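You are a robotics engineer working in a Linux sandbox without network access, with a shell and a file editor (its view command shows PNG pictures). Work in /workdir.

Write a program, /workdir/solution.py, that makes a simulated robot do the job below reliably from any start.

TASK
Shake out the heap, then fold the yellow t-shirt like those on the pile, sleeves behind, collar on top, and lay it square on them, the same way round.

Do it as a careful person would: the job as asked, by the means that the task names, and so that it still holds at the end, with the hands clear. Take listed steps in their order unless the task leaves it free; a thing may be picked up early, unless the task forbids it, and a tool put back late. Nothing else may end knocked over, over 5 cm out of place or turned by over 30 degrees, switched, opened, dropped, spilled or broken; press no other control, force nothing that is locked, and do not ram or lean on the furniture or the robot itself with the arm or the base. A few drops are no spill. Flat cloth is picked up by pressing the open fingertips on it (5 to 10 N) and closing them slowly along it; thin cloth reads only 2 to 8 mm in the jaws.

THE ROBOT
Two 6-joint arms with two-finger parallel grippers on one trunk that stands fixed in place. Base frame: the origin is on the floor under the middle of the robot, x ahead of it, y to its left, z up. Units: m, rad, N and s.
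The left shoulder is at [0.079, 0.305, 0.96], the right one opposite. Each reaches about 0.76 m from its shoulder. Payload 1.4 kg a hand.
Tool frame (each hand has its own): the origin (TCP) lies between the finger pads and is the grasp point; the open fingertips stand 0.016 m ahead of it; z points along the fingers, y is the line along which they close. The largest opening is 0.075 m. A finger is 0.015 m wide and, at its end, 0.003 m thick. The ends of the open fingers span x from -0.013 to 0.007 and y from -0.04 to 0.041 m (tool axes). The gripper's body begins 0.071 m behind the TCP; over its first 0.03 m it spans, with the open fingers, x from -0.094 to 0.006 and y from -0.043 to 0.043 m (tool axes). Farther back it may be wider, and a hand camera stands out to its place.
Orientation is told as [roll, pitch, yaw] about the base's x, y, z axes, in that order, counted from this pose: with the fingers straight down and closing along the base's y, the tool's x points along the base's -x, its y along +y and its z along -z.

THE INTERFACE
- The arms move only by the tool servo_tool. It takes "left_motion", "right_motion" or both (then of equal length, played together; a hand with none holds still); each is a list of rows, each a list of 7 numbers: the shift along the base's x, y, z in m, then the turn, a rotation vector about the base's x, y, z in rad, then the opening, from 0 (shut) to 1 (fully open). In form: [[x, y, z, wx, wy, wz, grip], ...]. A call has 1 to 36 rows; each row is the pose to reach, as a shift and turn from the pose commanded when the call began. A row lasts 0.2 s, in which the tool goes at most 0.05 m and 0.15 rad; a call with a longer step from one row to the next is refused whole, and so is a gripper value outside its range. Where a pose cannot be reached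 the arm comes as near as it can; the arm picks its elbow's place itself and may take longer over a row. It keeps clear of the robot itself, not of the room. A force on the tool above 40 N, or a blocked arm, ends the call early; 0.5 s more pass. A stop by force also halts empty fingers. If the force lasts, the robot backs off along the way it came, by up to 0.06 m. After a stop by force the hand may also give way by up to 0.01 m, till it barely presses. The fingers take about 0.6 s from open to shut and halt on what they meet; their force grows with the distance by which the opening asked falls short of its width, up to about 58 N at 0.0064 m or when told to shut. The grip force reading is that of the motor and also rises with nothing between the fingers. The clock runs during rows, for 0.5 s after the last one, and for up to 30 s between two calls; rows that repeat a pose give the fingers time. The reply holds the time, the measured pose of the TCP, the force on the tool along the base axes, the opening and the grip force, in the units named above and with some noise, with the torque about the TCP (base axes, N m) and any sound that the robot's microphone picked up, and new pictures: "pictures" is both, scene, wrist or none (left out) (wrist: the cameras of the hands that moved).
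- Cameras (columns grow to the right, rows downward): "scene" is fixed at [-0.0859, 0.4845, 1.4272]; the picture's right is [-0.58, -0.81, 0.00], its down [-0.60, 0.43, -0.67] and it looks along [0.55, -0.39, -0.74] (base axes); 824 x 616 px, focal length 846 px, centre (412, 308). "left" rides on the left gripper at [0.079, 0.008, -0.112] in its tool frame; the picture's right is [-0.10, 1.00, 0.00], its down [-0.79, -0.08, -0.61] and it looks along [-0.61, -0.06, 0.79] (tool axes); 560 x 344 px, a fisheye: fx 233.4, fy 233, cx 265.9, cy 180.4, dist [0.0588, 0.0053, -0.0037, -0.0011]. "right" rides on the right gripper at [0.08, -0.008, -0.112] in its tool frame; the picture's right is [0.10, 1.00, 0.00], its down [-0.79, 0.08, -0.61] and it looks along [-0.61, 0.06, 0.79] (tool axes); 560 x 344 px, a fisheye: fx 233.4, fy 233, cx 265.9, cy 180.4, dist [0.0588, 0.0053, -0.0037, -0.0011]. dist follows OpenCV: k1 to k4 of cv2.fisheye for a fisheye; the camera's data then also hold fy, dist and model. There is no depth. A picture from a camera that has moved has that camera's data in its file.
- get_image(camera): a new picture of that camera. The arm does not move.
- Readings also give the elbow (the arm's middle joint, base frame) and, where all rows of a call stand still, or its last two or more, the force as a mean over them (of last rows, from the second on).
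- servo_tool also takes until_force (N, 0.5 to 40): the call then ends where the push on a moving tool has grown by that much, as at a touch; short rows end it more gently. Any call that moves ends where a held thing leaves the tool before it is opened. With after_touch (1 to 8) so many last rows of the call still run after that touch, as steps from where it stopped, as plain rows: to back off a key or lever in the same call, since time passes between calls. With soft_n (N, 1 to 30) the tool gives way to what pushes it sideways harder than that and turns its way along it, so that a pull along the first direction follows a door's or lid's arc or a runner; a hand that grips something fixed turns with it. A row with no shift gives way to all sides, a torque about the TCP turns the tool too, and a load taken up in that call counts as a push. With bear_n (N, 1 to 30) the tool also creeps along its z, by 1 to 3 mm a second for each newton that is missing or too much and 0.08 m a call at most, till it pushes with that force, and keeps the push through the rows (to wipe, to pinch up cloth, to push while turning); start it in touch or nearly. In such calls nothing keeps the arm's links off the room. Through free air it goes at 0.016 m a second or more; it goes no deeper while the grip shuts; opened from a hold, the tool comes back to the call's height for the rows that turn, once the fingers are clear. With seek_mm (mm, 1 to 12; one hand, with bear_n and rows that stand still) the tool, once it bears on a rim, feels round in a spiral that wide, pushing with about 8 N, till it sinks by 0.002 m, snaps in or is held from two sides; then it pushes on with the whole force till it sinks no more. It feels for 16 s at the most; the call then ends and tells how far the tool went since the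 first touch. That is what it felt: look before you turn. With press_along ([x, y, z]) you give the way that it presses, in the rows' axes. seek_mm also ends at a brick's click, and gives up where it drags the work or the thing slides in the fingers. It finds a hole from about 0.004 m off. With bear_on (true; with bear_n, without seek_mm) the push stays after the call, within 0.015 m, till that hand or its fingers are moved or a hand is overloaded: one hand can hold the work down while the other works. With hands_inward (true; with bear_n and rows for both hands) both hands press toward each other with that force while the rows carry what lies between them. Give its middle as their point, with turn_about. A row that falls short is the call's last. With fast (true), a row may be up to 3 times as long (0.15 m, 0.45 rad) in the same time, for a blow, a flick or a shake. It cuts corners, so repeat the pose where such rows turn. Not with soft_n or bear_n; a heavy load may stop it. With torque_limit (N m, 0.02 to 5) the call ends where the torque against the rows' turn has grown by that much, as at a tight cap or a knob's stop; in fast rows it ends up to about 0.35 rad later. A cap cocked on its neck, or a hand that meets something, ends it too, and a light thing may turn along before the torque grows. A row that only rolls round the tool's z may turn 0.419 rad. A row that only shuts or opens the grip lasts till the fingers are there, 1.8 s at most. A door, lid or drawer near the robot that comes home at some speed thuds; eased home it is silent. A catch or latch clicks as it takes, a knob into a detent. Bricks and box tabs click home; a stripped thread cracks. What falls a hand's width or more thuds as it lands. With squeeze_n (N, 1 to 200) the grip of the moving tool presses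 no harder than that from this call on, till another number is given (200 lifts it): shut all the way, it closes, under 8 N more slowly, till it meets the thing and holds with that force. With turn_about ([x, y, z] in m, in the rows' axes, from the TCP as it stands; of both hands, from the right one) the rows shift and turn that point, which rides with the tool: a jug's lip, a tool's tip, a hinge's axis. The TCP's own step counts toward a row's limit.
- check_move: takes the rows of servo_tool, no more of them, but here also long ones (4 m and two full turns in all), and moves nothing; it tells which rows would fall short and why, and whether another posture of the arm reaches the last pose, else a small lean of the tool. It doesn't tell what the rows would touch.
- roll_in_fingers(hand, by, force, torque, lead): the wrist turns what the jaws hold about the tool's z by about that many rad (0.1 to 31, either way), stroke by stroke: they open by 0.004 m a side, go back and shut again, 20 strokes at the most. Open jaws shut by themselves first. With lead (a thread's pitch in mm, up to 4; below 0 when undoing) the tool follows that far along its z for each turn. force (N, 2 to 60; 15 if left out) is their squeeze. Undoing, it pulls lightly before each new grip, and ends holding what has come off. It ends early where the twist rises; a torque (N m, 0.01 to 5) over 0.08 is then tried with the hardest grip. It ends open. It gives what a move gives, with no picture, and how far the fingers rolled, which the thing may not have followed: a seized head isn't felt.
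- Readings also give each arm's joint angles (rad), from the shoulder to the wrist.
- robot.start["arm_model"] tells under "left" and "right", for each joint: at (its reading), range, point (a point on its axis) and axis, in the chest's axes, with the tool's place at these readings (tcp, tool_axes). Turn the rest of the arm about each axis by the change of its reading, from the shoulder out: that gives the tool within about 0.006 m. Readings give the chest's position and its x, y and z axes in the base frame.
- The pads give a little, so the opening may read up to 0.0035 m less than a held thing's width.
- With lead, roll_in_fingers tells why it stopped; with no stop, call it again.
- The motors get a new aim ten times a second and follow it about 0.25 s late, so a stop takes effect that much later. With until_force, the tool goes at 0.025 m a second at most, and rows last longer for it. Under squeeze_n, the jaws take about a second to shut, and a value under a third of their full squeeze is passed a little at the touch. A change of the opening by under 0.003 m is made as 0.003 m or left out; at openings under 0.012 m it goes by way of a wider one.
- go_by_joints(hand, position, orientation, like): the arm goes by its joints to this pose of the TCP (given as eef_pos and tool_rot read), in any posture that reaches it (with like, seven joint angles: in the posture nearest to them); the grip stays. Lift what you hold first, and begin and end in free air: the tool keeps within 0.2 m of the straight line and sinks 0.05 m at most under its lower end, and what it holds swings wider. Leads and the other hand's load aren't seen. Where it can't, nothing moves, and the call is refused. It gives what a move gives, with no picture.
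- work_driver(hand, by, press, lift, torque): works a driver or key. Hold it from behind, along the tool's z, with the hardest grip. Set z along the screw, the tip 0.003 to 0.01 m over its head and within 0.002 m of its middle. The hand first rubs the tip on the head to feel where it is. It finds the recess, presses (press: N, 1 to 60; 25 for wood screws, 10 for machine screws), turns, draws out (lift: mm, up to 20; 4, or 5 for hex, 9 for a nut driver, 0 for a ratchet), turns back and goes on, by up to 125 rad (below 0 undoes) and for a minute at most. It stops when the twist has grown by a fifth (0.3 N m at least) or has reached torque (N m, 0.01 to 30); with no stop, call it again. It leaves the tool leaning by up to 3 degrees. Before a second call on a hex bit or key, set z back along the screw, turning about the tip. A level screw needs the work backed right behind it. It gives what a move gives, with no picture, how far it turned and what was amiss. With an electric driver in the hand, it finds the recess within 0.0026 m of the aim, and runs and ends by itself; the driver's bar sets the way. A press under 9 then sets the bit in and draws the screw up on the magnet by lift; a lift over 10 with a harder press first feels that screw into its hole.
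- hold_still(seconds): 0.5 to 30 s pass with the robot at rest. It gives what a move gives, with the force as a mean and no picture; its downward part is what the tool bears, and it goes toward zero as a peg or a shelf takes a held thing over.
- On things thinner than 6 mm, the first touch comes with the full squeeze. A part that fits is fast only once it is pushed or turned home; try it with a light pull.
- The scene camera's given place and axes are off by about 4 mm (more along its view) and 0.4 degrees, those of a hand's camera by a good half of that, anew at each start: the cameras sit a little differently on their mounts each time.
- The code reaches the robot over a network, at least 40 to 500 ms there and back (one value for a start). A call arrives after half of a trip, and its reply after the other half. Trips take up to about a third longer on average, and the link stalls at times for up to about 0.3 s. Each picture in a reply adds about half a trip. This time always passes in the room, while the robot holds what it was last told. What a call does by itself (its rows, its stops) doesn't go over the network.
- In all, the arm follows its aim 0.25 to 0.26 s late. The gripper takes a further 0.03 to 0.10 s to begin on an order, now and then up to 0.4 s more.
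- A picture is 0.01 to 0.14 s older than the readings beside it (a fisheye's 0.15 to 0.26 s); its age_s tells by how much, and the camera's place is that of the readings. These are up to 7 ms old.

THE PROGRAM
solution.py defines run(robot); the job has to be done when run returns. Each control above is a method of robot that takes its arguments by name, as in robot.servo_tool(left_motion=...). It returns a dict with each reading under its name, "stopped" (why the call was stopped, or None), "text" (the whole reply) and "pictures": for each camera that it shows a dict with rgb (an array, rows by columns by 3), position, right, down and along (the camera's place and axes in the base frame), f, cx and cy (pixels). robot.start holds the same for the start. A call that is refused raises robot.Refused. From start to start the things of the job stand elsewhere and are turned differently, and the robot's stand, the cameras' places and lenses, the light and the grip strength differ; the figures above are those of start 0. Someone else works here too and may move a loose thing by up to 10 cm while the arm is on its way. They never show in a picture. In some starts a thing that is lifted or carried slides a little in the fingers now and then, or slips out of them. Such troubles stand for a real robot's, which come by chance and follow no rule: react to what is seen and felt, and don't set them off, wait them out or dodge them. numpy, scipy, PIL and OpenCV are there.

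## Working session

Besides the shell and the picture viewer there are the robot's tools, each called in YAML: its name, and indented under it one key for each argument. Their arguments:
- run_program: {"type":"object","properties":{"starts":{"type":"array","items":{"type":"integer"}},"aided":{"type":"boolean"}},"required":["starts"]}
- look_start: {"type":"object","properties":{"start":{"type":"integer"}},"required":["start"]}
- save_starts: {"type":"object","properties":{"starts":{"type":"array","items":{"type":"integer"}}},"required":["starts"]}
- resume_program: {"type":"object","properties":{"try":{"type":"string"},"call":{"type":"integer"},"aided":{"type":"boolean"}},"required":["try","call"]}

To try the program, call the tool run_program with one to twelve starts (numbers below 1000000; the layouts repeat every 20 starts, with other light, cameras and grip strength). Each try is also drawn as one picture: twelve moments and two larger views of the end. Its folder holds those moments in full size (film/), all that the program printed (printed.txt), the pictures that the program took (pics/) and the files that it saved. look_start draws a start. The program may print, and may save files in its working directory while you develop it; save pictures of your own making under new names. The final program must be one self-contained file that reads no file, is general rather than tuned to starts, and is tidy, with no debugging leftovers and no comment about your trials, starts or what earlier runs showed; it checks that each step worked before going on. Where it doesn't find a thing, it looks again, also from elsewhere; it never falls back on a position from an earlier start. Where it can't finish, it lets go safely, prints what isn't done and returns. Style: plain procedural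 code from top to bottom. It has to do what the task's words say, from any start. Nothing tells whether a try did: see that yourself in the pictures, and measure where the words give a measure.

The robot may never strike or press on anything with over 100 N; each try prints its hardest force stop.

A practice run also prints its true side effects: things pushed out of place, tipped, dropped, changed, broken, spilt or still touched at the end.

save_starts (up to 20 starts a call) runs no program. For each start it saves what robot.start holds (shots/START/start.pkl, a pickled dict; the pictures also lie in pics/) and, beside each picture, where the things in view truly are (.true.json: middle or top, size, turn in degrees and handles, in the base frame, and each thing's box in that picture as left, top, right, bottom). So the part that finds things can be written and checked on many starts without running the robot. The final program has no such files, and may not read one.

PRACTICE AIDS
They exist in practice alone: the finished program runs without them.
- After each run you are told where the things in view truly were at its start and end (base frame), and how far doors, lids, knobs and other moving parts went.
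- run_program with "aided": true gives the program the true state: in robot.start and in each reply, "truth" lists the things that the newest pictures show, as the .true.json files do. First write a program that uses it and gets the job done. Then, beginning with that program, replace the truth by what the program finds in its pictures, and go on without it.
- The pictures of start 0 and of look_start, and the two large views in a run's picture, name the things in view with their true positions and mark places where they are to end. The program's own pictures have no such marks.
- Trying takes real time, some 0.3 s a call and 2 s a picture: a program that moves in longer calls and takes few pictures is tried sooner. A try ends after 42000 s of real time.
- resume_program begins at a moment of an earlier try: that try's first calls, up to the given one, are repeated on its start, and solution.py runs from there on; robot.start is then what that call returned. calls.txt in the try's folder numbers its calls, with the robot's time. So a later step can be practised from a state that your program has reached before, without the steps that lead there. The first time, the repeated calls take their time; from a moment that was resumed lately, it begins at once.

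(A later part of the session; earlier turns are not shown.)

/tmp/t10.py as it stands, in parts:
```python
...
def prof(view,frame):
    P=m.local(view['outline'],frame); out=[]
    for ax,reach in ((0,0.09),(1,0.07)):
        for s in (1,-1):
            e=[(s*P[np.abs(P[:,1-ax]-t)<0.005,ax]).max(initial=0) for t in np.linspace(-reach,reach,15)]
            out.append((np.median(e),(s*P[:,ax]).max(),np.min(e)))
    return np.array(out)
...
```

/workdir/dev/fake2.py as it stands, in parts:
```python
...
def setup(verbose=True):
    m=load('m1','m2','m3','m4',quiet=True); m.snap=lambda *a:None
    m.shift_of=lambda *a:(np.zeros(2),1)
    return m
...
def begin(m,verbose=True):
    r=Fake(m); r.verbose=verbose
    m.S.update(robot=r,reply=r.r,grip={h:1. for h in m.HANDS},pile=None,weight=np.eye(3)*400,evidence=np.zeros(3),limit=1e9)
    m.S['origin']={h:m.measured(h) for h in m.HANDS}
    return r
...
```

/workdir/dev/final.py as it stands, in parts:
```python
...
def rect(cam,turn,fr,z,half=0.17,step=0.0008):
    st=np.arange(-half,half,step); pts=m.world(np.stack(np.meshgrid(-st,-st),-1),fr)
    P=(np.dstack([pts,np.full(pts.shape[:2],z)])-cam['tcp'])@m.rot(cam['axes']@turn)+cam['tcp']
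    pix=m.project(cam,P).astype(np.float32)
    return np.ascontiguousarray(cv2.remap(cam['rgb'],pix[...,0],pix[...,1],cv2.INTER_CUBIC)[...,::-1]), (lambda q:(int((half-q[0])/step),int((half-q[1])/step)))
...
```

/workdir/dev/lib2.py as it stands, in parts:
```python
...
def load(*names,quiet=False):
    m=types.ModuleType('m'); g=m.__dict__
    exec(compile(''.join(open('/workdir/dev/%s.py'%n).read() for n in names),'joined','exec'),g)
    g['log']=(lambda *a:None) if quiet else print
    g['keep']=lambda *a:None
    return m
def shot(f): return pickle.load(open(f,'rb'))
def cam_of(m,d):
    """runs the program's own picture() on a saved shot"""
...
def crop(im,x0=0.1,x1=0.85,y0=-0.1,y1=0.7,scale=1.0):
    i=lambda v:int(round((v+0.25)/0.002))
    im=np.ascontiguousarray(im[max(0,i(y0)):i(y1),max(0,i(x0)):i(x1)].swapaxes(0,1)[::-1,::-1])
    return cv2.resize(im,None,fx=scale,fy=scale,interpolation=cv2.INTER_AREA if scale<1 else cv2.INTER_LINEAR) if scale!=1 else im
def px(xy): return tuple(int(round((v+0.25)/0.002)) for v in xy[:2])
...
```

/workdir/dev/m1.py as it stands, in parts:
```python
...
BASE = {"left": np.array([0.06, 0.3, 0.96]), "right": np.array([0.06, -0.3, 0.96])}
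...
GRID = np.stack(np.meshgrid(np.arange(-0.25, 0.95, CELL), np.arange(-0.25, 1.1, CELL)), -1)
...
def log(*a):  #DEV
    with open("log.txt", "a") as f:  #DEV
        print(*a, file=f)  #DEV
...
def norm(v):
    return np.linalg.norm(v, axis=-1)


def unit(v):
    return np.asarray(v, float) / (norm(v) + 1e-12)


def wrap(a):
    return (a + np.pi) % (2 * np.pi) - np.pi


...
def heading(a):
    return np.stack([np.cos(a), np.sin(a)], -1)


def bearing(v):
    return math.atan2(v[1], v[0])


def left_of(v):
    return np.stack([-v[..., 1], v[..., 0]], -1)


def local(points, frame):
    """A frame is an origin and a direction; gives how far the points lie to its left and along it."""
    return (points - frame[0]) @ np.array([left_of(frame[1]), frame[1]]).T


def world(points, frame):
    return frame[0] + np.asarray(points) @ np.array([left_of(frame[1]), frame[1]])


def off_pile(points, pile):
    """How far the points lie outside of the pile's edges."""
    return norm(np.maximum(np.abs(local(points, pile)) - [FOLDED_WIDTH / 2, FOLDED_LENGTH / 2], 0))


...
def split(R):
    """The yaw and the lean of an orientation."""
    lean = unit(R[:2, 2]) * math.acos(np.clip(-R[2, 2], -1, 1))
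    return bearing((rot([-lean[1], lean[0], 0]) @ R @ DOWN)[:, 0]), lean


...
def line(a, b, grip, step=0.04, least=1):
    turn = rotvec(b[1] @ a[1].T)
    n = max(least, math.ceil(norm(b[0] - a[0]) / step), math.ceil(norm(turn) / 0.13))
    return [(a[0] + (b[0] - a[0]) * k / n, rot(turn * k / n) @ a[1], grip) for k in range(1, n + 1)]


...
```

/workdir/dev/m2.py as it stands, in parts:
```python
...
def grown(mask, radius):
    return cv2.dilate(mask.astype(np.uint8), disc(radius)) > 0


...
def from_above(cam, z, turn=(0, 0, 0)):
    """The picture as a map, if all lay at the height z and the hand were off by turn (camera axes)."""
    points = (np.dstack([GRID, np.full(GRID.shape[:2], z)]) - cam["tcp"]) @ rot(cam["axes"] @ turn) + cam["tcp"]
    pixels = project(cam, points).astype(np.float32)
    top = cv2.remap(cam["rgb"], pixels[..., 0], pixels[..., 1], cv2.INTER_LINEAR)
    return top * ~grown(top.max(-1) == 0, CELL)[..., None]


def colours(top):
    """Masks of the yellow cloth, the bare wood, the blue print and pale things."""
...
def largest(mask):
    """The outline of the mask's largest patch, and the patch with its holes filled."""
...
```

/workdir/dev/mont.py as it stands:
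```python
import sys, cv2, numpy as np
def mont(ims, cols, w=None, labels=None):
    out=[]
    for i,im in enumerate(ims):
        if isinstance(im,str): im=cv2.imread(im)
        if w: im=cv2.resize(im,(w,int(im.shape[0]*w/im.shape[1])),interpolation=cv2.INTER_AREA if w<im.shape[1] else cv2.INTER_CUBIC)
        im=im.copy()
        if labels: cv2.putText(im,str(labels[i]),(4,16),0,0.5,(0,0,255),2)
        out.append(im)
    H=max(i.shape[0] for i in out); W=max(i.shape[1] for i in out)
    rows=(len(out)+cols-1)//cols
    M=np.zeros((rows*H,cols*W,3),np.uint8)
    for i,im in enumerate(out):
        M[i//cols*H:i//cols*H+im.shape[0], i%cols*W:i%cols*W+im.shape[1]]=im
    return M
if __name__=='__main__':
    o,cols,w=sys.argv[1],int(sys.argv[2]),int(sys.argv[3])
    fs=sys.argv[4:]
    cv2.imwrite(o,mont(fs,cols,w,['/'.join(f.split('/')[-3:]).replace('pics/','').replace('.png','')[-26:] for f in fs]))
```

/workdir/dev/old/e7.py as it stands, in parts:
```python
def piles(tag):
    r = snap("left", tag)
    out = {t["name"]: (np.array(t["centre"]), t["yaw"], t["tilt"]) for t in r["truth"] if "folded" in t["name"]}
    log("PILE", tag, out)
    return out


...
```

```bash
cd /workdir; cat > /tmp/t13.py <<'E'
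import sys,re; sys.path.insert(0,'/workdir/dev')
from fake2 import *
from scipy.optimize import least_squares
m=setup(); r=begin(m,False); globals().update({k:getattr(m,k) for k in 'bearing wrap heading left_of norm BASE off_pile math'.split()})
def tow_path(start, way, pile, knots, reach):
    trail, count = 0.12, 70
    first = bearing(way)
    last = first + 2 + wrap(bearing(-pile[1]) - first - 2)
    goal = pile[0] - 0.1 * pile[1]
    def unroll(x):
        angles = np.interp(np.linspace(0, 1, count), np.linspace(0, 1, len(x) + 1), [first, *x[1:], last])
        ways = heading(angles)
        tail = start - trail * way + (np.cumsum(ways, 0) - way) * x[0] / (count - 1)
        return tail + trail * ways, angles, np.linspace(x[0], 0, count)
    def faults(x):
        path, angles, left = unroll(x)
        flank = path - 0.05 * heading(angles) + 0.11 * left_of(heading(angles))
        return np.concatenate([
            200 * (path[-1] - goal), [x[0]],
            0.3 * np.diff(angles) / math.sqrt(x[0] / count),
            (angles - last) * np.interp(left, knots, [5, 1, 0]),
            40 * np.maximum(norm(path - BASE["left"][:2]) - reach, 0),
            20 * np.maximum(0.03 - off_pile(flank, pile), 0) * np.interp(left, [0.25, 0.35], [0, 1])])
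    guess = [1.3 * norm(goal - start) + 0.1, *np.linspace(first, last, 16)[1:-1]]
    return unroll(least_squares(faults, guess, bounds=([0.02] + [-np.inf] * 14, np.inf)).x)
P=pickle.load(open('/tmp/piles.pkl','rb')); ims=[]; names=[]
for knots,reach in (([.08,.18,.28],.63),([.16,.26,.36],.65),([.22,.32,.42],.67)):
  for k in (4,0,5,8,12,13):
    t=P[k]; pile=(np.array(t['centre'][:2]),m.heading(np.radians(t['yaw']+90))); way=m.heading(-0.33)
    path,ang,left=tow_path(np.array([0.47,0.17]),way,pile,knots,reach); out=[]
    for ell in (0.08,0.12,0.16):
        tail=path[0]-ell*way
        for q,l in zip(path,left):
            tail=q-ell*m.unit(q-tail)
            if l<0.15: break
        out.append(m.wrap(m.bearing(q-tail)-m.bearing(-pile[1])))
    print(knots,k,t['yaw']+90,'len %.2f'%left[0],np.round(out,2),'maxcurv %.1f'%(np.diff(ang).max()/left[0]*69),'r %.3f'%norm(path-BASE['left'][:2]).max())
    im=np.full((*m.GRID.shape[:2],3),255,np.uint8)
    for pts,col in ((path,(0,0,255)),(path-0.2*m.heading(ang),(0,160,0)),(path-0.1*m.heading(ang)+0.095*m.left_of(m.heading(ang)),(200,0,0)),(m.world(np.array([[1,1],[1,-1],[-1,-1],[-1,1],[1,1]])*[0.0945,0.1145],pile),(0,0,0)),(m.world([[0,-0.1],[0,0.3]],pile),(0,0,0))):
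        cv2.polylines(im,[np.int32([px(q) for q in pts])],False,col,2)
    ims.append(crop(im,-0.2,0.8,0.1,1.0,0.55)); names.append(str(k))
cv2.imwrite('/workdir/view/a.png',mont(ims,6,None,names))
E
python3 /tmp/t13.py
```

```text
[0.08, 0.18, 0.28] 4 68.0 len 1.28 [ 0.17 -0.04 -0.26] maxcurv 8.2 r 0.630
[0.08, 0.18, 0.28] 0 47.0 len 1.21 [ 0.13 -0.01 -0.18] maxcurv 6.1 r 0.630Traceback (most recent call last):
  File "/tmp/t13.py", line 29, in <module>
    t=P[k]; pile=(np.array(t['centre'][:2]),m.heading(np.radians(t['yaw']+90))); way=m.heading(-0.33)
      ~^^^
KeyError: 5
```

View /workdir/view/a.png

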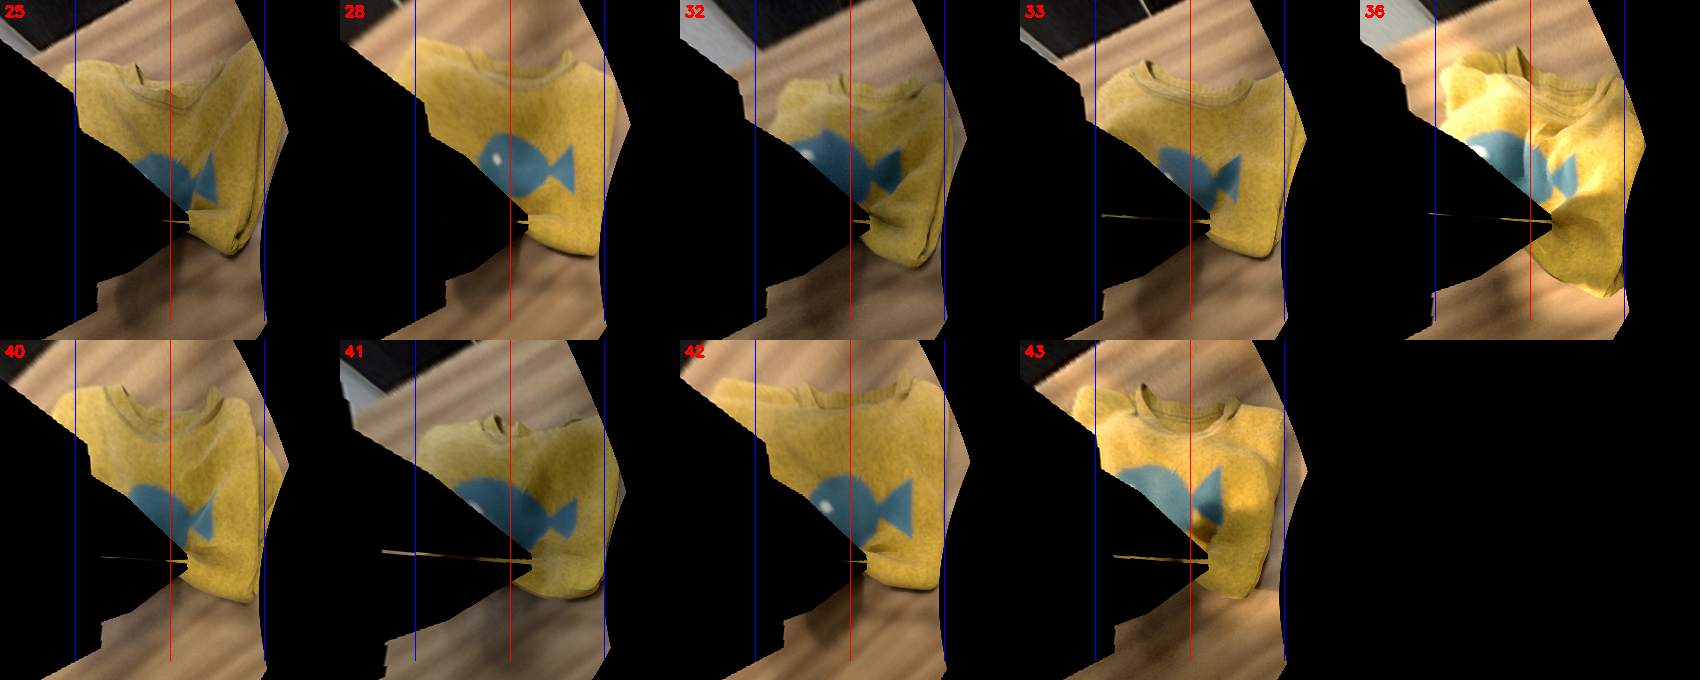

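```bash
cd /workdir; python3 - <<'E'
import pickle,glob
P={}
for f in sorted(glob.glob('runs/02*/shot_*pileclose.pkl')):
    d=pickle.load(open(f,'rb')); k=int(f.split('start')[1].split('/')[0])%20
    if d.get('pile'): P[k]=d['pile']
old=pickle.load(open('/tmp/piles.pkl','rb')); print(sorted(old),sorted(P))
for k,v in old.items(): P.setdefault(k,v)
pickle.dump(dict(sorted(P.items())),open('/tmp/piles.pkl','wb')); print({k:(v['centre'][:2],v['yaw']+90) for k,v in sorted(P.items())})
E
python3 /tmp/t13.py
```

```text
[0, 1, 2, 3, 4, 6, 7, 8, 10, 11, 12, 13, 14, 15, 16, 17, 18, 19] [0, 1, 2, 3, 4, 5, 8, 11, 12, 13, 16, 17]
{0: ([0.078, 0.584], 47.0), 1: ([0.046, 0.622], 30.0), 2: ([0.011, 0.572], 43.0), 3: ([0.0, 0.594], 42.0), 4: ([0.089, 0.601], 68.0), 5: ([-0.007, 0.622], 33.0), 6: ([0.026, 0.636], 64.0), 7: ([0.07, 0.641], 32.0), 8: ([0.069, 0.629], 18.0), 10: ([0.048, 0.572], 50.0), 11: ([0.095, 0.602], 46.0), 12: ([-0.026, 0.585], 39.0), 13: ([0.04, 0.641], 37.0), 14: ([0.045, 0.658], 68.0), 15: ([0.031, 0.655], 63.0), 16: ([0.066, 0.591], 50.0), 17: ([0.049, 0.563], 67.0), 18: ([0.032, 0.614], 58.0), 19: ([0.042, 0.565], 15.0)}
[0.08, 0.18, 0.28] 4 68.0 len 1.28 [ 0.17 -0.04 -0.26] maxcurv 8.2 r 0.630
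[0.08, 0.18, 0.28] 0 47.0 len 1.21 [ 0.13 -0.01 -0.18] maxcurv 6.1 r 0.630
[0.08, 0.18, 0.28] 5 33.0 len 1.21 [ 0.1  -0.01 -0.14] maxcurv 6.1 r 0.609
[0.08, 0.18, 0.28] 8 18.0 len 1.09 [ 0.1  -0.   -0.13] maxcurv 5.5 r 0.613
[0.08, 0.18, 0.28] 12 39.0 len 1.23 [ 0.1  -0.01 -0.14] maxcurv 6.2 r 0.600
[0.08, 0.18, 0.28] 13 37.0 len 1.22 [ 0.11 -0.01 -0.16] maxcurv 6.0 r 0.630
[0.16, 0.26, 0.36] 4 68.0 len 1.34 [ 0.12  0.01 -0.17] maxcurv 14.5 r 0.651
[0.16, 0.26, 0.36] 0 47.0 len 1.27 [ 0.09  0.   -0.13] maxcurv 7.7 r 0.650
[0.16, 0.26, 0.36] 5 33.0 len 1.29 [ 0.06  0.   -0.1 ] maxcurv 6.0 r 0.650
[0.16, 0.26, 0.36] 8 18.0 len 1.17 [ 0.05  0.   -0.09] maxcurv 5.3 r 0.650
[0.16, 0.26, 0.36] 12 39.0 len 1.32 [ 0.05  0.   -0.09] maxcurv 6.1 r 0.642
[0.16, 0.26, 0.36] 13 37.0 len 1.27 [ 0.08  0.   -0.12] maxcurv 6.9 r 0.650
[0.22, 0.32, 0.42] 4 68.0 len 1.40 [ 0.08  0.   -0.15] maxcurv 16.1 r 0.673
[0.22, 0.32, 0.42] 0 47.0 len 1.35 [ 0.05 -0.   -0.11] maxcurv 10.1 r 0.671
[0.22, 0.32, 0.42] 5 33.0 len 1.34 [ 0.03 -0.   -0.07] maxcurv 6.6 r 0.670
[0.22, 0.32, 0.42] 8 18.0 len 1.21 [ 0.03 -0.   -0.08] maxcurv 5.9 r 0.670
[0.22, 0.32, 0.42] 12 39.0 len 1.38 [ 0.03 -0.   -0.07] maxcurv 6.0 r 0.670
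[0.22, 0.32, 0.42] 13 37.0 len 1.33 [ 0.04 -0.   -0.1 ] maxcurv 9.1 r 0.671
```

View /workdir/view/a.png

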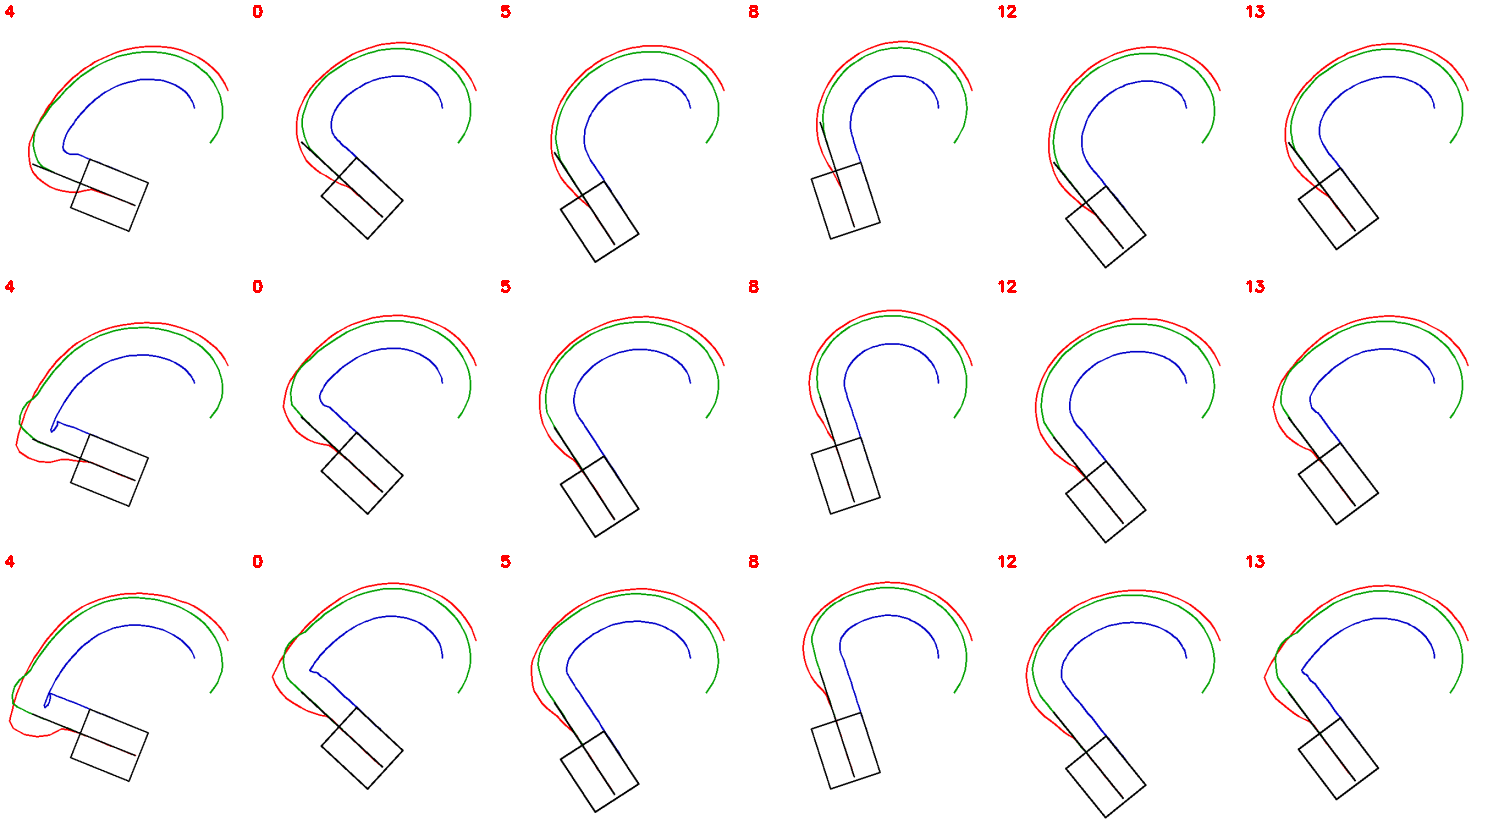

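```bash
cd /workdir; cat /tmp/t7.py; cat dev/towv.py; python3 dev/towv.py runs/028_start{40,43,28,42,32,41} 2>&1 | tail
```

```text
import sys,re,glob; sys.path.insert(0,'/workdir/dev')
from lib2 import *
m=load('m1','m2',quiet=True)
num=lambda s:[float(x) for x in re.findall(r'-?\d+\.\d*(?:e-?\d+)?',s)]
print('empty readings',sorted(float(re.search(r'open ([\d.]+)',l)[1]) for f in glob.glob('runs/02[78]_*/log.txt') for l in open(f) if l.startswith('  t=') and float(re.search(r'open ([\d.]+)',l)[1])<0.0016))
for r in sorted(glob.glob('runs/028_*')):
    L=open(r+'/log.txt').read().split('\n')
    for tag in ('MOVE half','MOVE flip'):
        if tag not in L: continue
        i=L.index(tag); j=next(k for k in range(i,len(L)) if L[k].startswith('eps')); out=[]
        for l in L[i:j]:
            if l.startswith('shift'): out.append(l[6:].replace(' agree',''))
        for l in L[j+1:j+3]:
            out.append(re.search(r'err (\[.*?\])',l)[1]+' Fz '+re.search(r'F \[.*?, ([-\d.]+)\]',l)[1])
        print(r[-2:],tag[5:],' | '.join(out))
for r in sorted(glob.glob('runs/028_*'))+['runs/027_start24','runs/027_start31']:
    g=sorted(glob.glob(r+'/shot_*left_towing.pkl'))
    if not g: continue
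    l=[x for x in open(r+'/log.txt') if x.startswith('PILE')][-1].split('close')[1]; v=num(l)[:4]; pile=(np.array(v[:2]),m.unit(v[2:]))
    d=shot(g[0]); cam=cam_of(m,d); c=m.colours(m.from_above(cam,0.76)); o=m.largest(c['yellow'])[0]; u,w=m.local(o,pile).T
    hand=m.local((d['pose'][0]+0.016*d['pose'][1][:,2])[:2],pile); s=''
    for depth in (0.04,0.06,0.08):
        e=u[w>np.quantile(w,0.9)-depth]; s+=' | %.3f %.3f mid %.3f'%(e.max(),e.min(),(e.max()+e.min())/2)
    pts=m.local(m.GRID[m.largest(c['yellow'])[1]],pile); e=pts[pts[:,1]>np.quantile(w,0.9)-0.05]
    print(r[-2:],'hand',hand,'wmax %.3f'%np.quantile(w,0.9),s,'mass %.3f'%e[:,0].mean())
for d in (0,-0.15,-0.33):
  for o in ((0.25,0.22),(0.24,0.25),(0.24,0.21)):
    fr=(np.array(o),m.heading(d)); out=[]
    for h,s in (('left',1),('right',-1)):
        p=m.at(m.world([s*0.072,0.255],fr),0.772); wish=-0.4*fr[1]-0.3*s*m.left_of(fr[1]); m.S['pile']=None
        P,R=m.pose_at(h,p,d+np.pi/2,wish); out.append('%s r %.2f lean(u,w) %s'%(h,m.norm(p[:2]-m.BASE[h][:2]),m.local(m.split(R)[1],(0,fr[1])).round(2)))
    print(d,o,*out,'corner x+y %.3f'%m.world([-0.095,0.035],fr).sum())
"""towv.py runs... -> pinched, tow stop, laid, released in the believed pile frame"""
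import sys,re; sys.path.insert(0,'/workdir/dev')
from lib2 import *
import final
m=final.m
def rect(cam,fr,z,hu,w0,w1,step):
    pts=m.world(np.stack(np.meshgrid(-np.arange(-hu,hu,step),-np.arange(-w1,-w0,step)),-1),fr)
    pix=m.project(cam,np.dstack([pts,np.full(pts.shape[:2],z)])).astype(np.float32)
    return np.ascontiguousarray(cv2.remap(cam['rgb'],pix[...,0],pix[...,1],cv2.INTER_CUBIC)[...,::-1]), (lambda q:(int((hu-q[0])/step),int((w1-q[1])/step)))
rows=[]
for r in sys.argv[1:]:
    g=lambda t:sorted(glob.glob(r+'/shot_*_left_%s.pkl'%t))
    if not g('laid'): continue
    l=[x for x in open(r+'/log.txt') if x.startswith('PILE')][-1].split('close')[1]
    v=[float(x) for x in re.findall(r'-?\d+\.\d*',l)[:4]]; pile=(np.array(v[:2]),m.unit(v[2:]))
    row=[]
    for t,z in (('pileclose',0.774),('towing',0.77),('laid',0.795),('released',0.795)):
        d=shot(g(t)[0]); cam=cam_of(m,d); im,P=rect(cam,pile,z,0.16,-0.16,0.3,0.002)
        cv2.rectangle(im,P((0.0945,0.1145)),P((-0.0945,-0.1145)),(0,0,255),1); cv2.line(im,P((0,0.3)),P((0,-0.16)),(0,0,255),1)
        tip=d['pose'][0]+0.016*d['pose'][1][:,2]; cv2.circle(im,P(m.local(tip[:2],pile)),3,(0,255,0),-1); row.append(im)
    row=np.hstack(row); cv2.putText(row,r.split('/')[-1],(4,14),0,0.5,(0,0,255),1); rows.append(row)
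if len(rows)%2: rows.append(np.zeros_like(rows[0]))
cv2.imwrite('/workdir/view/a.png',np.vstack([np.hstack(rows[i:i+2]) for i in range(0,len(rows),2)]))
```

View /workdir/view/a.png

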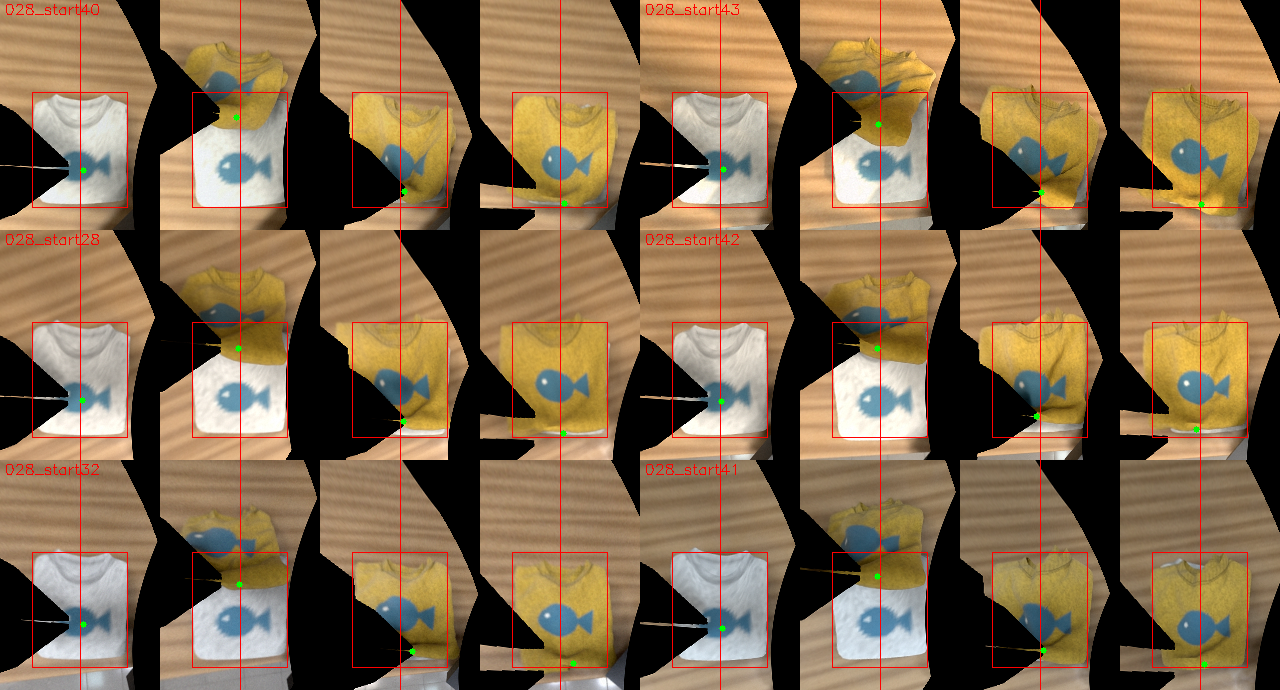

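```bash
cd /workdir; cat > /tmp/t14.py <<'E'
import sys,re,glob; sys.path.insert(0,'/workdir/dev')
from lib2 import *
import final
m=final.m
num=lambda s:[float(x) for x in re.findall(r'-?\d+\.\d*(?:e-?\d+)?',s)]
ims=[];names=[]
for r in sorted(glob.glob('runs/028_*'))+['runs/027_start24','runs/027_start31']:
    g=sorted(glob.glob(r+'/shot_*left_towing.pkl'))
    if not g: continue
    L=open(r+'/log.txt').read(); fin=float(re.findall(r'^FINAL \[(.*?)\] (\S+)',L,re.M)[-1][1])
    l=[x for x in L.split('\n') if x.startswith('PILE')][-1].split('close')[1]; v=num(l)[:4]; pile=(np.array(v[:2]),m.unit(v[2:]))
    d=shot(g[0]); cam=cam_of(m,d); c=m.colours(m.from_above(cam,0.76)); o=m.largest(c['yellow']|c['blue']&m.grown(c['yellow'],0.02))[0]; u,w=m.local(o,pile).T
    e=u[w>np.quantile(w,0.9)-0.06]; mid=(e.max()+e.min())/2
    us=np.arange(-0.08,0.081,0.01); prof=np.array([w[np.abs(u-mid-x)<0.005].max() for x in us])
    sl=[np.median([(prof[-1-i]-prof[i])/(us[-1-i]-us[i]) for i in rg]) for rg in (range(0,3),range(1,5),range(0,6))]
    dp=shot(sorted(glob.glob(r+'/shot_*left_pinched.pkl'))[-1])
    print(r[-2:],'final %.2f'%fin,'mid %.3f'%mid,'slope',-np.round(sl,2),'open',dp['opening'],d['opening'],'lean',m.split(dp['pose'][1])[1].round(2),m.split(d['pose'][1])[1].round(2))
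    im,P=final.rect(cam,np.zeros(3),(m.world([0,0.12],pile),pile[1]),0.76,0.15,0.001); cv2.line(im,P((0,-0.15)),P((0,0.17)),(0,0,255),1); ims.append(im); names.append(r[-2:]+' %.2f'%fin)
cv2.imwrite('/workdir/view/a.png',mont(ims,6,None,names))
E
python3 /tmp/t14.py
```

```text
25 final -0.03 mid 0.013 slope [-0.03 -0.12 -0.12] open 0.0062 0.0045 lean [-0.06 -0.07] [0.01 0.01]
28 final 0.10 mid 0.020 slope [ 0.01 -0.01 -0.01] open 0.007 0.0061 lean [-0.07  0.01] [0.   0.01]
32 final 0.13 mid 0.024 slope [0.07 0.08 0.07] open 0.007 0.0059 lean [-0.03 -0.15] [0.01 0.01]
33 final 0.04 mid 0.031 slope [-0.13 -0.09 -0.08] open 0.0077 0.0041 lean [-0.03 -0.15] [0.01 0.04]
36 final -0.07 mid 0.003 slope [0.09 0.01 0.01] open 0.0067 0.0056 lean [ 0.   -0.22] [0.   0.02]
40 final -0.19 mid 0.013 slope [-0.13 -0.16 -0.16] open 0.0071 0.0037 lean [-0.05  0.01] [0.   0.01]
41 final 0.05 mid 0.014 slope [0.08 0.11 0.11] open 0.0081 0.0073 lean [-0.02 -0.29] [0.01 0.01]
42 final 0.01 mid 0.011 slope [0.13 0.11 0.11] open 0.0061 0.0054 lean [-0.07  0.02] [ 0. -0.]
43 final -0.21 mid 0.014 slope [-0.18 -0.22 -0.22] open 0.0078 0.0043 lean [-0.05 -0.07] [0.   0.01]
24 final -0.15 mid 0.001 slope [ 0.08 -0.04 -0.04] open 0.008 0.004 lean [-0.04 -0.07] [-0.    0.01]
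31 final 0.02 mid -0.001 slope [-0.07 -0.12 -0.12] open 0.0071 0.0065 lean [-0.06  0.03] [ 0. -0.]
```

View /workdir/view/a.png

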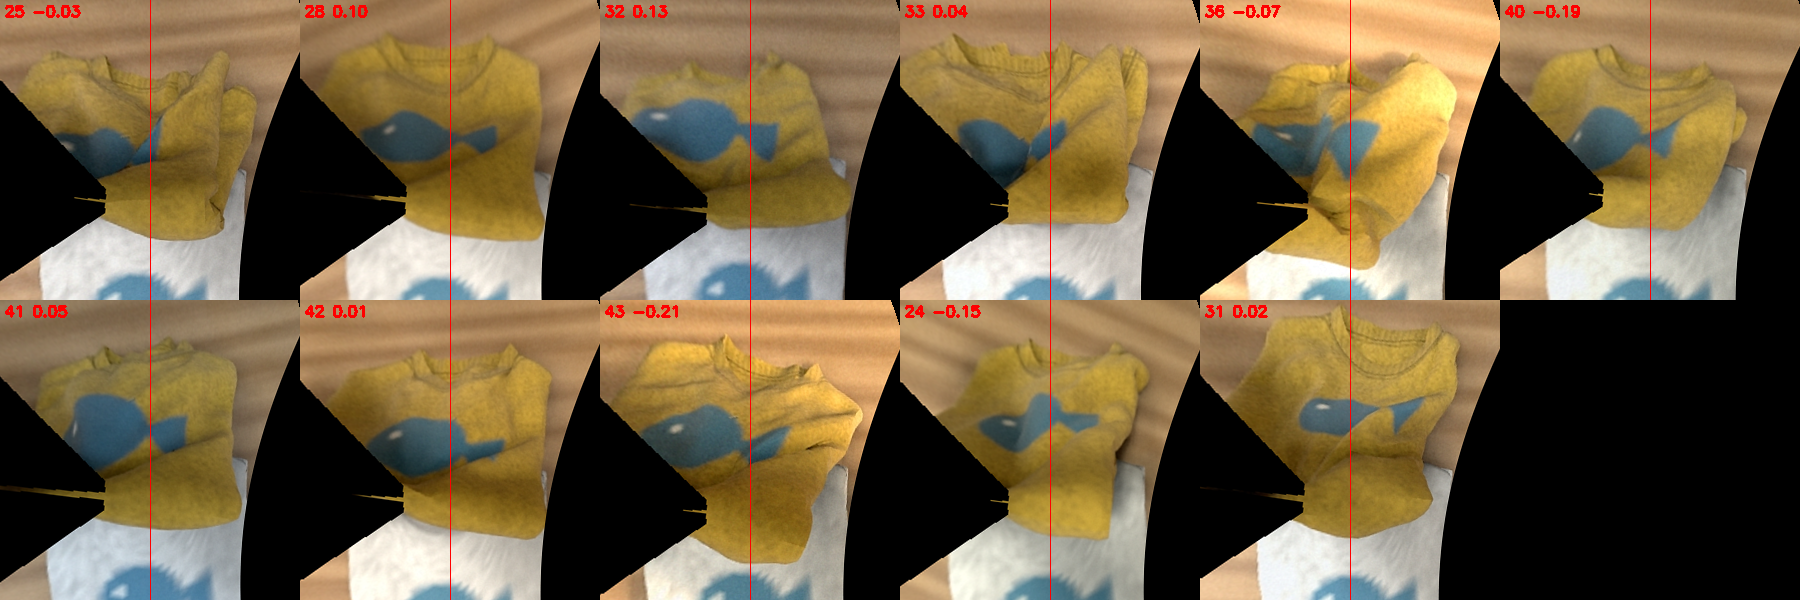

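```bash
cd /workdir; for r in runs/028_start{25,33,40,43,36,28,32,41,42} runs/027_start{24,31}; do echo == $r; sed -n '/^MOVE tow/,$p' $r/log.txt | grep "t=.* left" | head -9 | sed -E 's/ +t=([0-9.]+) \([0-9]+s\) left to (\[[^]]*\]) (y[-0-9.]+) (\[[^]]*\]) err (\[[^]]*\]).* F (\[[^]]*\]) open ([0-9.]+).*/\1 \2 \3 \4 \5 F\6 \7/'; done
```

```text
== runs/028_start25
369.7 [0.541 0.233 0.817] y-1.4 [-0.1 -0.2] [-0.001 -0.002  0.001] F[-11.4, 2.2, -0.9] 0.07
372.2 [0.537 0.236 0.751] y-1.4 [-0.1 -0.1] [-0.    -0.002  0.009] F[-0.2, -0.8, 12.5] 0.0697
378.9 [0.503 0.23  0.751] y-1.4 [-0.1 -0.1] [0.006 0.001 0.006] F[-2.9, 1.1, 11.6] 0.0062
387.7 [0.1   0.759 0.804] y1.7 [0. 0.] [-0.001 -0.002 -0.004] F[0.3, 10.8, -2.0] 0.0045
389.8 [0.014 0.676 0.871] y2.1 [0. 0.] [-0.003 -0.003 -0.002] F[-0.2, -1.4, -1.0] 0.0045
393.7 [-0.112  0.6    0.828] y2.1 [0. 0.] [0.003 0.002 0.003] F[0.5, 0.4, 2.1] 0.0045
397.1 [-0.13   0.589  0.942] y2.1 [0. 0.] [-0.001 -0.002 -0.003] F[-4.2, 4.3, 0.2] 0.0244
402.5 [-0.029  0.649  1.251] y-2.5 [-0.2  0.7] [-0.001  0.     0.002] F[0.2, -3.1, -4.0] 0.007
== runs/028_start33
373.1 [0.538 0.234 0.816] y-1.4 [-0.1 -0.1] [ 0.    -0.002  0.002] F[-9.2, 1.5, -1.5] 0.0696
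374.9 [0.54  0.219 0.752] y-1.4 [-0.1 -0.2] [-0.001  0.001  0.009] F[-7.8, 0.3, 13.4] 0.0694
381.3 [0.505 0.213 0.752] y-1.4 [-0.1 -0.2] [0.007 0.002 0.007] F[5.5, -0.2, 12.9] 0.0077
389.8 [0.119 0.813 0.808] y1.8 [0.  0.2] [-0.    -0.001 -0.003] F[-0.7, -2.7, -1.9] 0.0043
391.6 [0.042 0.716 0.871] y2.2 [0. 0.] [-0.001 -0.001 -0.005] F[-0.6, 7.9, 0.6] 0.0041
394.2 [-0.061  0.62   0.828] y2.2 [-0. -0.] [0.002 0.001 0.007] F[0.9, 0.0, 2.7] 0.0041
396.8 [-0.079  0.606  0.947] y2.2 [0. 0.] [-0.001  0.001 -0.005] F[0.6, 0.7, -2.7] 0.0252
400.6 [0.012 0.657 1.251] y-2.6 [-0.1  0.8] [-0.002  0.     0.001] F[-0.7, 0.1, -2.8] 0.0082
== runs/028_start40
304.0 [0.535 0.229 0.816] y-1.5 [-0.1 -0.1] [-0.003 -0.     0.001] F[-3.4, 0.5, 1.0] 0.0704
305.8 [0.531 0.23  0.751] y-1.5 [-0.1 -0. ] [-0.     0.     0.006] F[1.3, -1.2, 7.5] 0.0702
312.0 [0.496 0.226 0.751] y-1.5 [-0.1 -0. ] [0.01  0.003 0.007] F[5.2, -0.1, 11.3] 0.0071
320.1 [0.164 0.743 0.804] y1.9 [0.  0.1] [-0.001 -0.001 -0.001] F[2.1, 10.9, -2.0] 0.0037
321.9 [0.107 0.639 0.871] y2.3 [0. 0.] [-0.     0.    -0.002] F[0.2, 6.0, -0.7] 0.0037
324.4 [0.017 0.52  0.828] y2.3 [0. 0.] [0.001 0.    0.002] F[0.4, -0.2, 3.2] 0.0037
326.9 [0.001 0.502 0.941] y2.3 [-0.  0.] [-0.001  0.001 -0.002] F[0.3, 0.7, -3.0] 0.0246
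330.4 [0.081 0.659 1.251] y-2.8 [0.  0.8] [ 0.001 -0.001  0.002] F[-1.3, 1.7, 4.1] 0.0074
== runs/028_start43
401.5 [0.547 0.231 0.817] y-1.4 [-0.1 -0.2] [-0.001  0.002  0.001] F[-11.4, 1.3, -0.2] 0.0706
403.3 [0.537 0.236 0.751] y-1.5 [-0.1 -0.1] [-0.001  0.001  0.007] F[-5.5, -0.2, 11.3] 0.0702
409.5 [0.502 0.232 0.751] y-1.5 [-0.1 -0.1] [0.007 0.002 0.008] F[-0.4, -0.4, 12.8] 0.0078
417.4 [0.099 0.76  0.791] y1.8 [0. 0.] [ 0.    -0.001 -0.001] F[0.1, 0.7, -2.3] 0.0043
419.4 [0.011 0.645 0.871] y2.3 [0. 0.] [-0.002 -0.    -0.002] F[-0.1, 2.3, -1.6] 0.0043
421.8 [-0.091  0.553  0.828] y2.3 [ 0. -0.] [0.001 0.    0.004] F[1.4, 0.4, 2.0] 0.0043
424.2 [-0.109  0.536  0.944] y2.3 [0. 0.] [ 0.001 -0.    -0.005] F[-0.4, 1.5, -2.7] 0.025
428.1 [-0.031  0.648  1.251] y-2.5 [-0.2  0.7] [-0.002 -0.001  0.003] F[-1.1, 0.4, 0.7] 0.0082
== runs/028_start36
301.7 [0.547 0.234 0.817] y-1.3 [-0.  -0.2] [-0.001  0.001  0.   ] F[-10.4, 0.6, 0.0] 0.0699
303.6 [0.545 0.216 0.753] y-1.3 [-0.  -0.2] [0.    0.001 0.007] F[0.6, 0.3, 11.9] 0.0696
309.9 [0.511 0.207 0.753] y-1.3 [-0.  -0.2] [0.009 0.001 0.007] F[-1.9, 1.6, 12.6] 0.0067
317.9 [0.143 0.771 0.79 ] y1.9 [0.  0.1] [-0.     0.001 -0.003] F[2.5, 9.6, -2.1] 0.0056
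320.0 [0.084 0.641 0.871] y2.4 [0. 0.] [ 0.     0.001 -0.002] F[-0.3, 7.5, -0.4] 0.0056
322.6 [0.008 0.525 0.828] y2.4 [0. 0.] [0.    0.001 0.002] F[1.5, 1.2, 2.9] 0.0056
325.2 [-0.007  0.506  0.941] y2.4 [-0.  0.] [-0.    -0.001 -0.002] F[1.1, -0.3, -2.8] 0.0244
328.8 [0.054 0.66  1.251] y-2.7 [-0.1  0.8] [-0.002 -0.     0.002] F[0.5, -2.8, -6.3] 0.007
== runs/028_start28
301.8 [0.532 0.225 0.816] y-1.6 [-0.1  0. ] [-0.001 -0.001  0.   ] F[-11.1, 2.7, -0.2] 0.0702
304.2 [0.526 0.225 0.751] y-1.6 [-0.1  0. ] [ 0.001 -0.     0.006] F[6.8, -3.4, 9.9] 0.0701
310.7 [0.491 0.225 0.751] y-1.6 [-0.1  0. ] [0.004 0.003 0.006] F[1.0, -0.1, 8.9] 0.007
319.4 [0.168 0.7   0.867] y1.7 [0. 0.] [-0.    -0.001 -0.002] F[2.4, 9.6, -2.1] 0.0061
320.9 [0.117 0.674 0.871] y1.8 [0. 0.] [ 0.001 -0.001 -0.   ] F[0.5, 4.8, -1.3] 0.0061
324.6 [-0.02   0.618  0.828] y1.8 [0. 0.] [ 0.001  0.001 -0.   ] F[2.0, -6.0, 0.7] 0.0062
327.9 [-0.043  0.612  0.939] y1.8 [-0.  0.] [ 0.     0.001 -0.001] F[0.8, -2.1, -2.7] 0.0253
333.1 [0.064 0.66  1.251] y-2.7 [-0.   0.8] [-0.003  0.    -0.001] F[-0.1, 0.2, -2.7] 0.0083
== runs/028_start32
372.9 [0.543 0.23  0.817] y-1.3 [-0.  -0.2] [0.001 0.    0.001] F[-10.7, 1.5, -0.1] 0.0699
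374.9 [0.539 0.22  0.752] y-1.3 [-0.  -0.2] [-0.001  0.     0.009] F[5.5, -0.6, 14.6] 0.0697
376.9 [0.505 0.21  0.752] y-1.3 [-0.  -0.2] [0.005 0.002 0.007] F[5.5, -0.3, 13.7] 0.007
385.1 [0.032 0.71  0.836] y2.0 [0. 0.] [-0.001  0.001 -0.003] F[-0.7, 7.2, -1.5] 0.0059
386.7 [-0.032  0.627  0.871] y2.3 [0. 0.] [-0.002 -0.001 -0.001] F[-1.2, 6.1, 0.0] 0.0059
389.5 [-0.121  0.519  0.828] y2.2 [-0.  0.] [0.001 0.002 0.001] F[1.3, -0.5, 2.9] 0.0059
392.2 [-0.139  0.504  0.94 ] y2.2 [-0.  0.] [ 0.001 -0.001 -0.003] F[0.8, 0.4, -2.5] 0.0249
396.4 [-0.033  0.648  1.251] y-2.5 [-0.2  0.7] [-0.003  0.     0.002] F[-1.4, 0.2, -3.0] 0.0078
== runs/028_start41
377.9 [0.552 0.223 0.817] y-1.4 [-0.  -0.4] [-0.001 -0.001  0.002] F[-10.0, 0.5, 0.3] 0.0704
379.9 [0.548 0.211 0.753] y-1.4 [-0.1 -0.3] [ 0.    -0.001  0.008] F[6.3, -1.0, 14.1] 0.0702
386.2 [0.513 0.207 0.753] y-1.4 [-0.1 -0.3] [ 0.011 -0.001  0.008] F[4.5, 0.8, 15.0] 0.0081
394.4 [0.139 0.745 0.826] y1.8 [0. 0.] [ 0.001  0.001 -0.002] F[-0.2, -1.4, -2.8] 0.0073
396.1 [0.064 0.679 0.871] y2.1 [0. 0.] [ 0.001  0.001 -0.002] F[-0.5, -0.2, -0.6] 0.0073
398.9 [-0.059  0.597  0.828] y2.0 [-0. -0.] [0.001 0.001 0.003] F[1.3, 0.6, 2.2] 0.0073
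401.7 [-0.08   0.585  0.942] y2.1 [0. 0.] [-0.001 -0.002 -0.003] F[0.3, 0.9, -3.6] 0.0253
406.1 [0.021 0.658 1.251] y-2.6 [-0.1  0.8] [-0.     0.002  0.   ] F[-0.9, -0.7, -3.6] 0.0084
== runs/028_start42
499.0 [0.527 0.231 0.816] y-1.5 [-0.1 -0. ] [ 0.     0.001 -0.001] F[-0.3, 0.2, 0.1] 0.0698
501.7 [0.527 0.233 0.751] y-1.5 [-0.1 -0. ] [-0.002  0.003  0.007] F[-0.8, -0.6, 8.8] 0.0698
508.2 [0.492 0.232 0.751] y-1.5 [-0.1 -0. ] [0.005 0.005 0.008] F[-2.3, -0.1, 9.5] 0.0061
517.0 [0.122 0.692 0.828] y2.0 [0. 0.] [-0.002  0.003 -0.   ] F[0.7, 7.0, -0.8] 0.0052
519.0 [0.064 0.609 0.871] y2.3 [0. 0.] [-0.001  0.001  0.001] F[-1.7, 5.9, -0.8] 0.0054
522.7 [-0.04   0.517  0.827] y2.3 [ 0. -0.] [0.001 0.003 0.002] F[0.8, -1.1, 2.5] 0.0054
526.0 [-0.058  0.503  0.94 ] y2.3 [0. 0.] [ 0.001 -0.001 -0.004] F[1.9, 0.1, -2.9] 0.0254
531.0 [0.017 0.657 1.251] y-2.6 [-0.1  0.8] [-0.002 -0.001  0.003] F[0.0, -0.9, -4.7] 0.0067
== runs/027_start24
308.2 [0.539 0.257 0.816] y-1.4 [-0.1 -0.1] [-0.002  0.002 -0.002] F[-9.1, 1.2, 0.6] 0.0703
310.2 [0.537 0.257 0.751] y-1.4 [-0.1 -0.1] [0.001 0.001 0.007] F[-6.4, 0.9, 9.7] 0.0703
316.5 [0.502 0.25  0.751] y-1.4 [-0.1 -0.1] [0.007 0.003 0.009] F[4.1, -0.1, 13.8] 0.008
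324.8 [0.135 0.8   0.771] y1.9 [0.  0.2] [ 0.002  0.002 -0.001] F[1.6, 12.2, -1.2] 0.0043
327.0 [0.103 0.642 0.871] y2.7 [0. 0.] [ 0.002  0.003 -0.002] F[0.0, 6.0, -0.1] 0.004
329.8 [0.057 0.507 0.828] y2.7 [-0. -0.] [-0.002 -0.002  0.001] F[2.0, -0.3, 1.9] 0.004
332.5 [0.046 0.482 0.941] y2.7 [-0.  0.] [ 0.002 -0.002 -0.001] F[1.6, -0.1, -3.1] 0.025
335.9 [0.101 0.658 1.251] y-2.8 [0.1 0.8] [-0.003  0.002  0.001] F[-1.3, -3.7, -6.3] 0.0083
== runs/027_start31
311.8 [0.534 0.26  0.816] y-1.6 [-0.1  0. ] [ 0.001 -0.002 -0.   ] F[-2.4, 0.8, 1.3] 0.0697
313.6 [0.528 0.252 0.751] y-1.6 [-0.1  0. ] [-0.     0.002  0.008] F[-0.4, 0.1, 10.0] 0.0697
319.8 [0.493 0.252 0.751] y-1.6 [-0.1  0. ] [0.006 0.004 0.007] F[-3.3, 0.2, 8.2] 0.0071
328.0 [0.168 0.754 0.827] y2.0 [0.  0.1] [-0.001  0.002 -0.001] F[-1.1, -7.1, -0.6] 0.0065
329.6 [0.116 0.669 0.871] y2.3 [0. 0.] [-0.     0.001  0.001] F[0.3, 5.2, -0.7] 0.0065
332.2 [0.018 0.549 0.829] y2.3 [-0. -0.] [ 0. -0.  0.] F[0.8, 0.3, 2.2] 0.0065
334.8 [0.001 0.53  0.941] y2.4 [0. 0.] [-0.002  0.001 -0.002] F[0.3, 0.0, -2.8] 0.0255
338.3 [0.091 0.659 1.251] y-2.8 [0.  0.8] [-0.     0.002  0.001] F[-0.6, -1.6, -4.4] 0.0068
```

```bash
cd /workdir; grep -n "bite\|0\.052\|TOW" dev/old/*/m4.py dev/old/*.py 2>/dev/null | grep -i "pinch(view, {\"left\": (edge" | cut -c1-200; ls dev/old; for r in runs/02[2-6]*; do grep -H -o 'pinch(view, {"left": (edge, folded\[1\])}, [0-9.]*' $r/solution.py; done | sort | uniq | cut -c1-120; ls runs/028_start43 | tail -22
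```

```text
dev/old/v019/m4.py:326:    pinch(view, {"left": (edge, folded[1])}, opening=0.05, bite=0.03, rolls={"left": -1.5}, doubt=0.02)
dev/old/v021/m4.py:330:    pinch(view, {"left": (edge, folded[1])}, opening=0.05, bite=0.03, rolls={"left": -1.5}, doubt=0.02)
dev/old/v027/m4.py:367:            bite = pinch(view, {"left": (edge, folded[1])}, 0.052, rolls={"left": roll}, doubt=0.02)
dev/old/v028/m4.py:379:            bite = pinch(view, {"left": (edge, folded[1])}, 0.052, rolls={"left": roll}, doubt=0.02)
dev/old/m4.py:367:            bite = pinch(view, {"left": (edge, folded[1])}, 0.052, rolls={"left": roll}, doubt=0.02)
act.py
aid.py
cal0.pkl
cal1.pkl
cal12.pkl
cal15.pkl
cal17.pkl
cal3.pkl
cal7.pkl
cal9.pkl
e1.py
e10.py
e11.py
e2.py
e3.py
e4.py
e5.py
e6.py
e7.py
e8.py
e9.py
edges.py
edges2.py
edges3.py
edges4.py
m1.py
m2.py
m3.py
m4.py
m4_hang.py
v019
v021
v027
v028
viewsearch.py
runs/023_start21/solution.py:pinch(view, {"left": (edge, folded[1])}, 0.035
runs/024_start21/solution.py:pinch(view, {"left": (edge, folded[1])}, 0.035
runs/025_start21/solution.py:pinch(view, {"left": (edge, folded[1])}, 0.035
runs/026_start21/solution.py:pinch(view, {"left": (edge, folded[1])}, 0.052
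shot_041_310_left_hover.pkl
shot_042_315_left_hover.pkl
shot_043_320_left_hover.pkl
shot_044_337_left_side.pkl
shot_045_341_left_hover.pkl
shot_046_341_right_hover.pkl
shot_047_358_left_half.pkl
shot_048_362_left_hover.pkl
shot_049_362_right_hover.pkl
shot_050_383_left_pile.pkl
shot_051_385_left_pile.pkl
shot_052_389_left_pileclose.pkl
shot_053_395_left_flipped.pkl
shot_054_401_left_hover.pkl
shot_055_409_left_pinched.pkl
shot_056_419_scene_towing.pkl
shot_057_419_left_towing.pkl
shot_058_421_left_laid.pkl
shot_059_424_left_released.pkl
shot_060_424_scene_released.pkl
shot_061_428_left_flipped.pkl
solution.py
```

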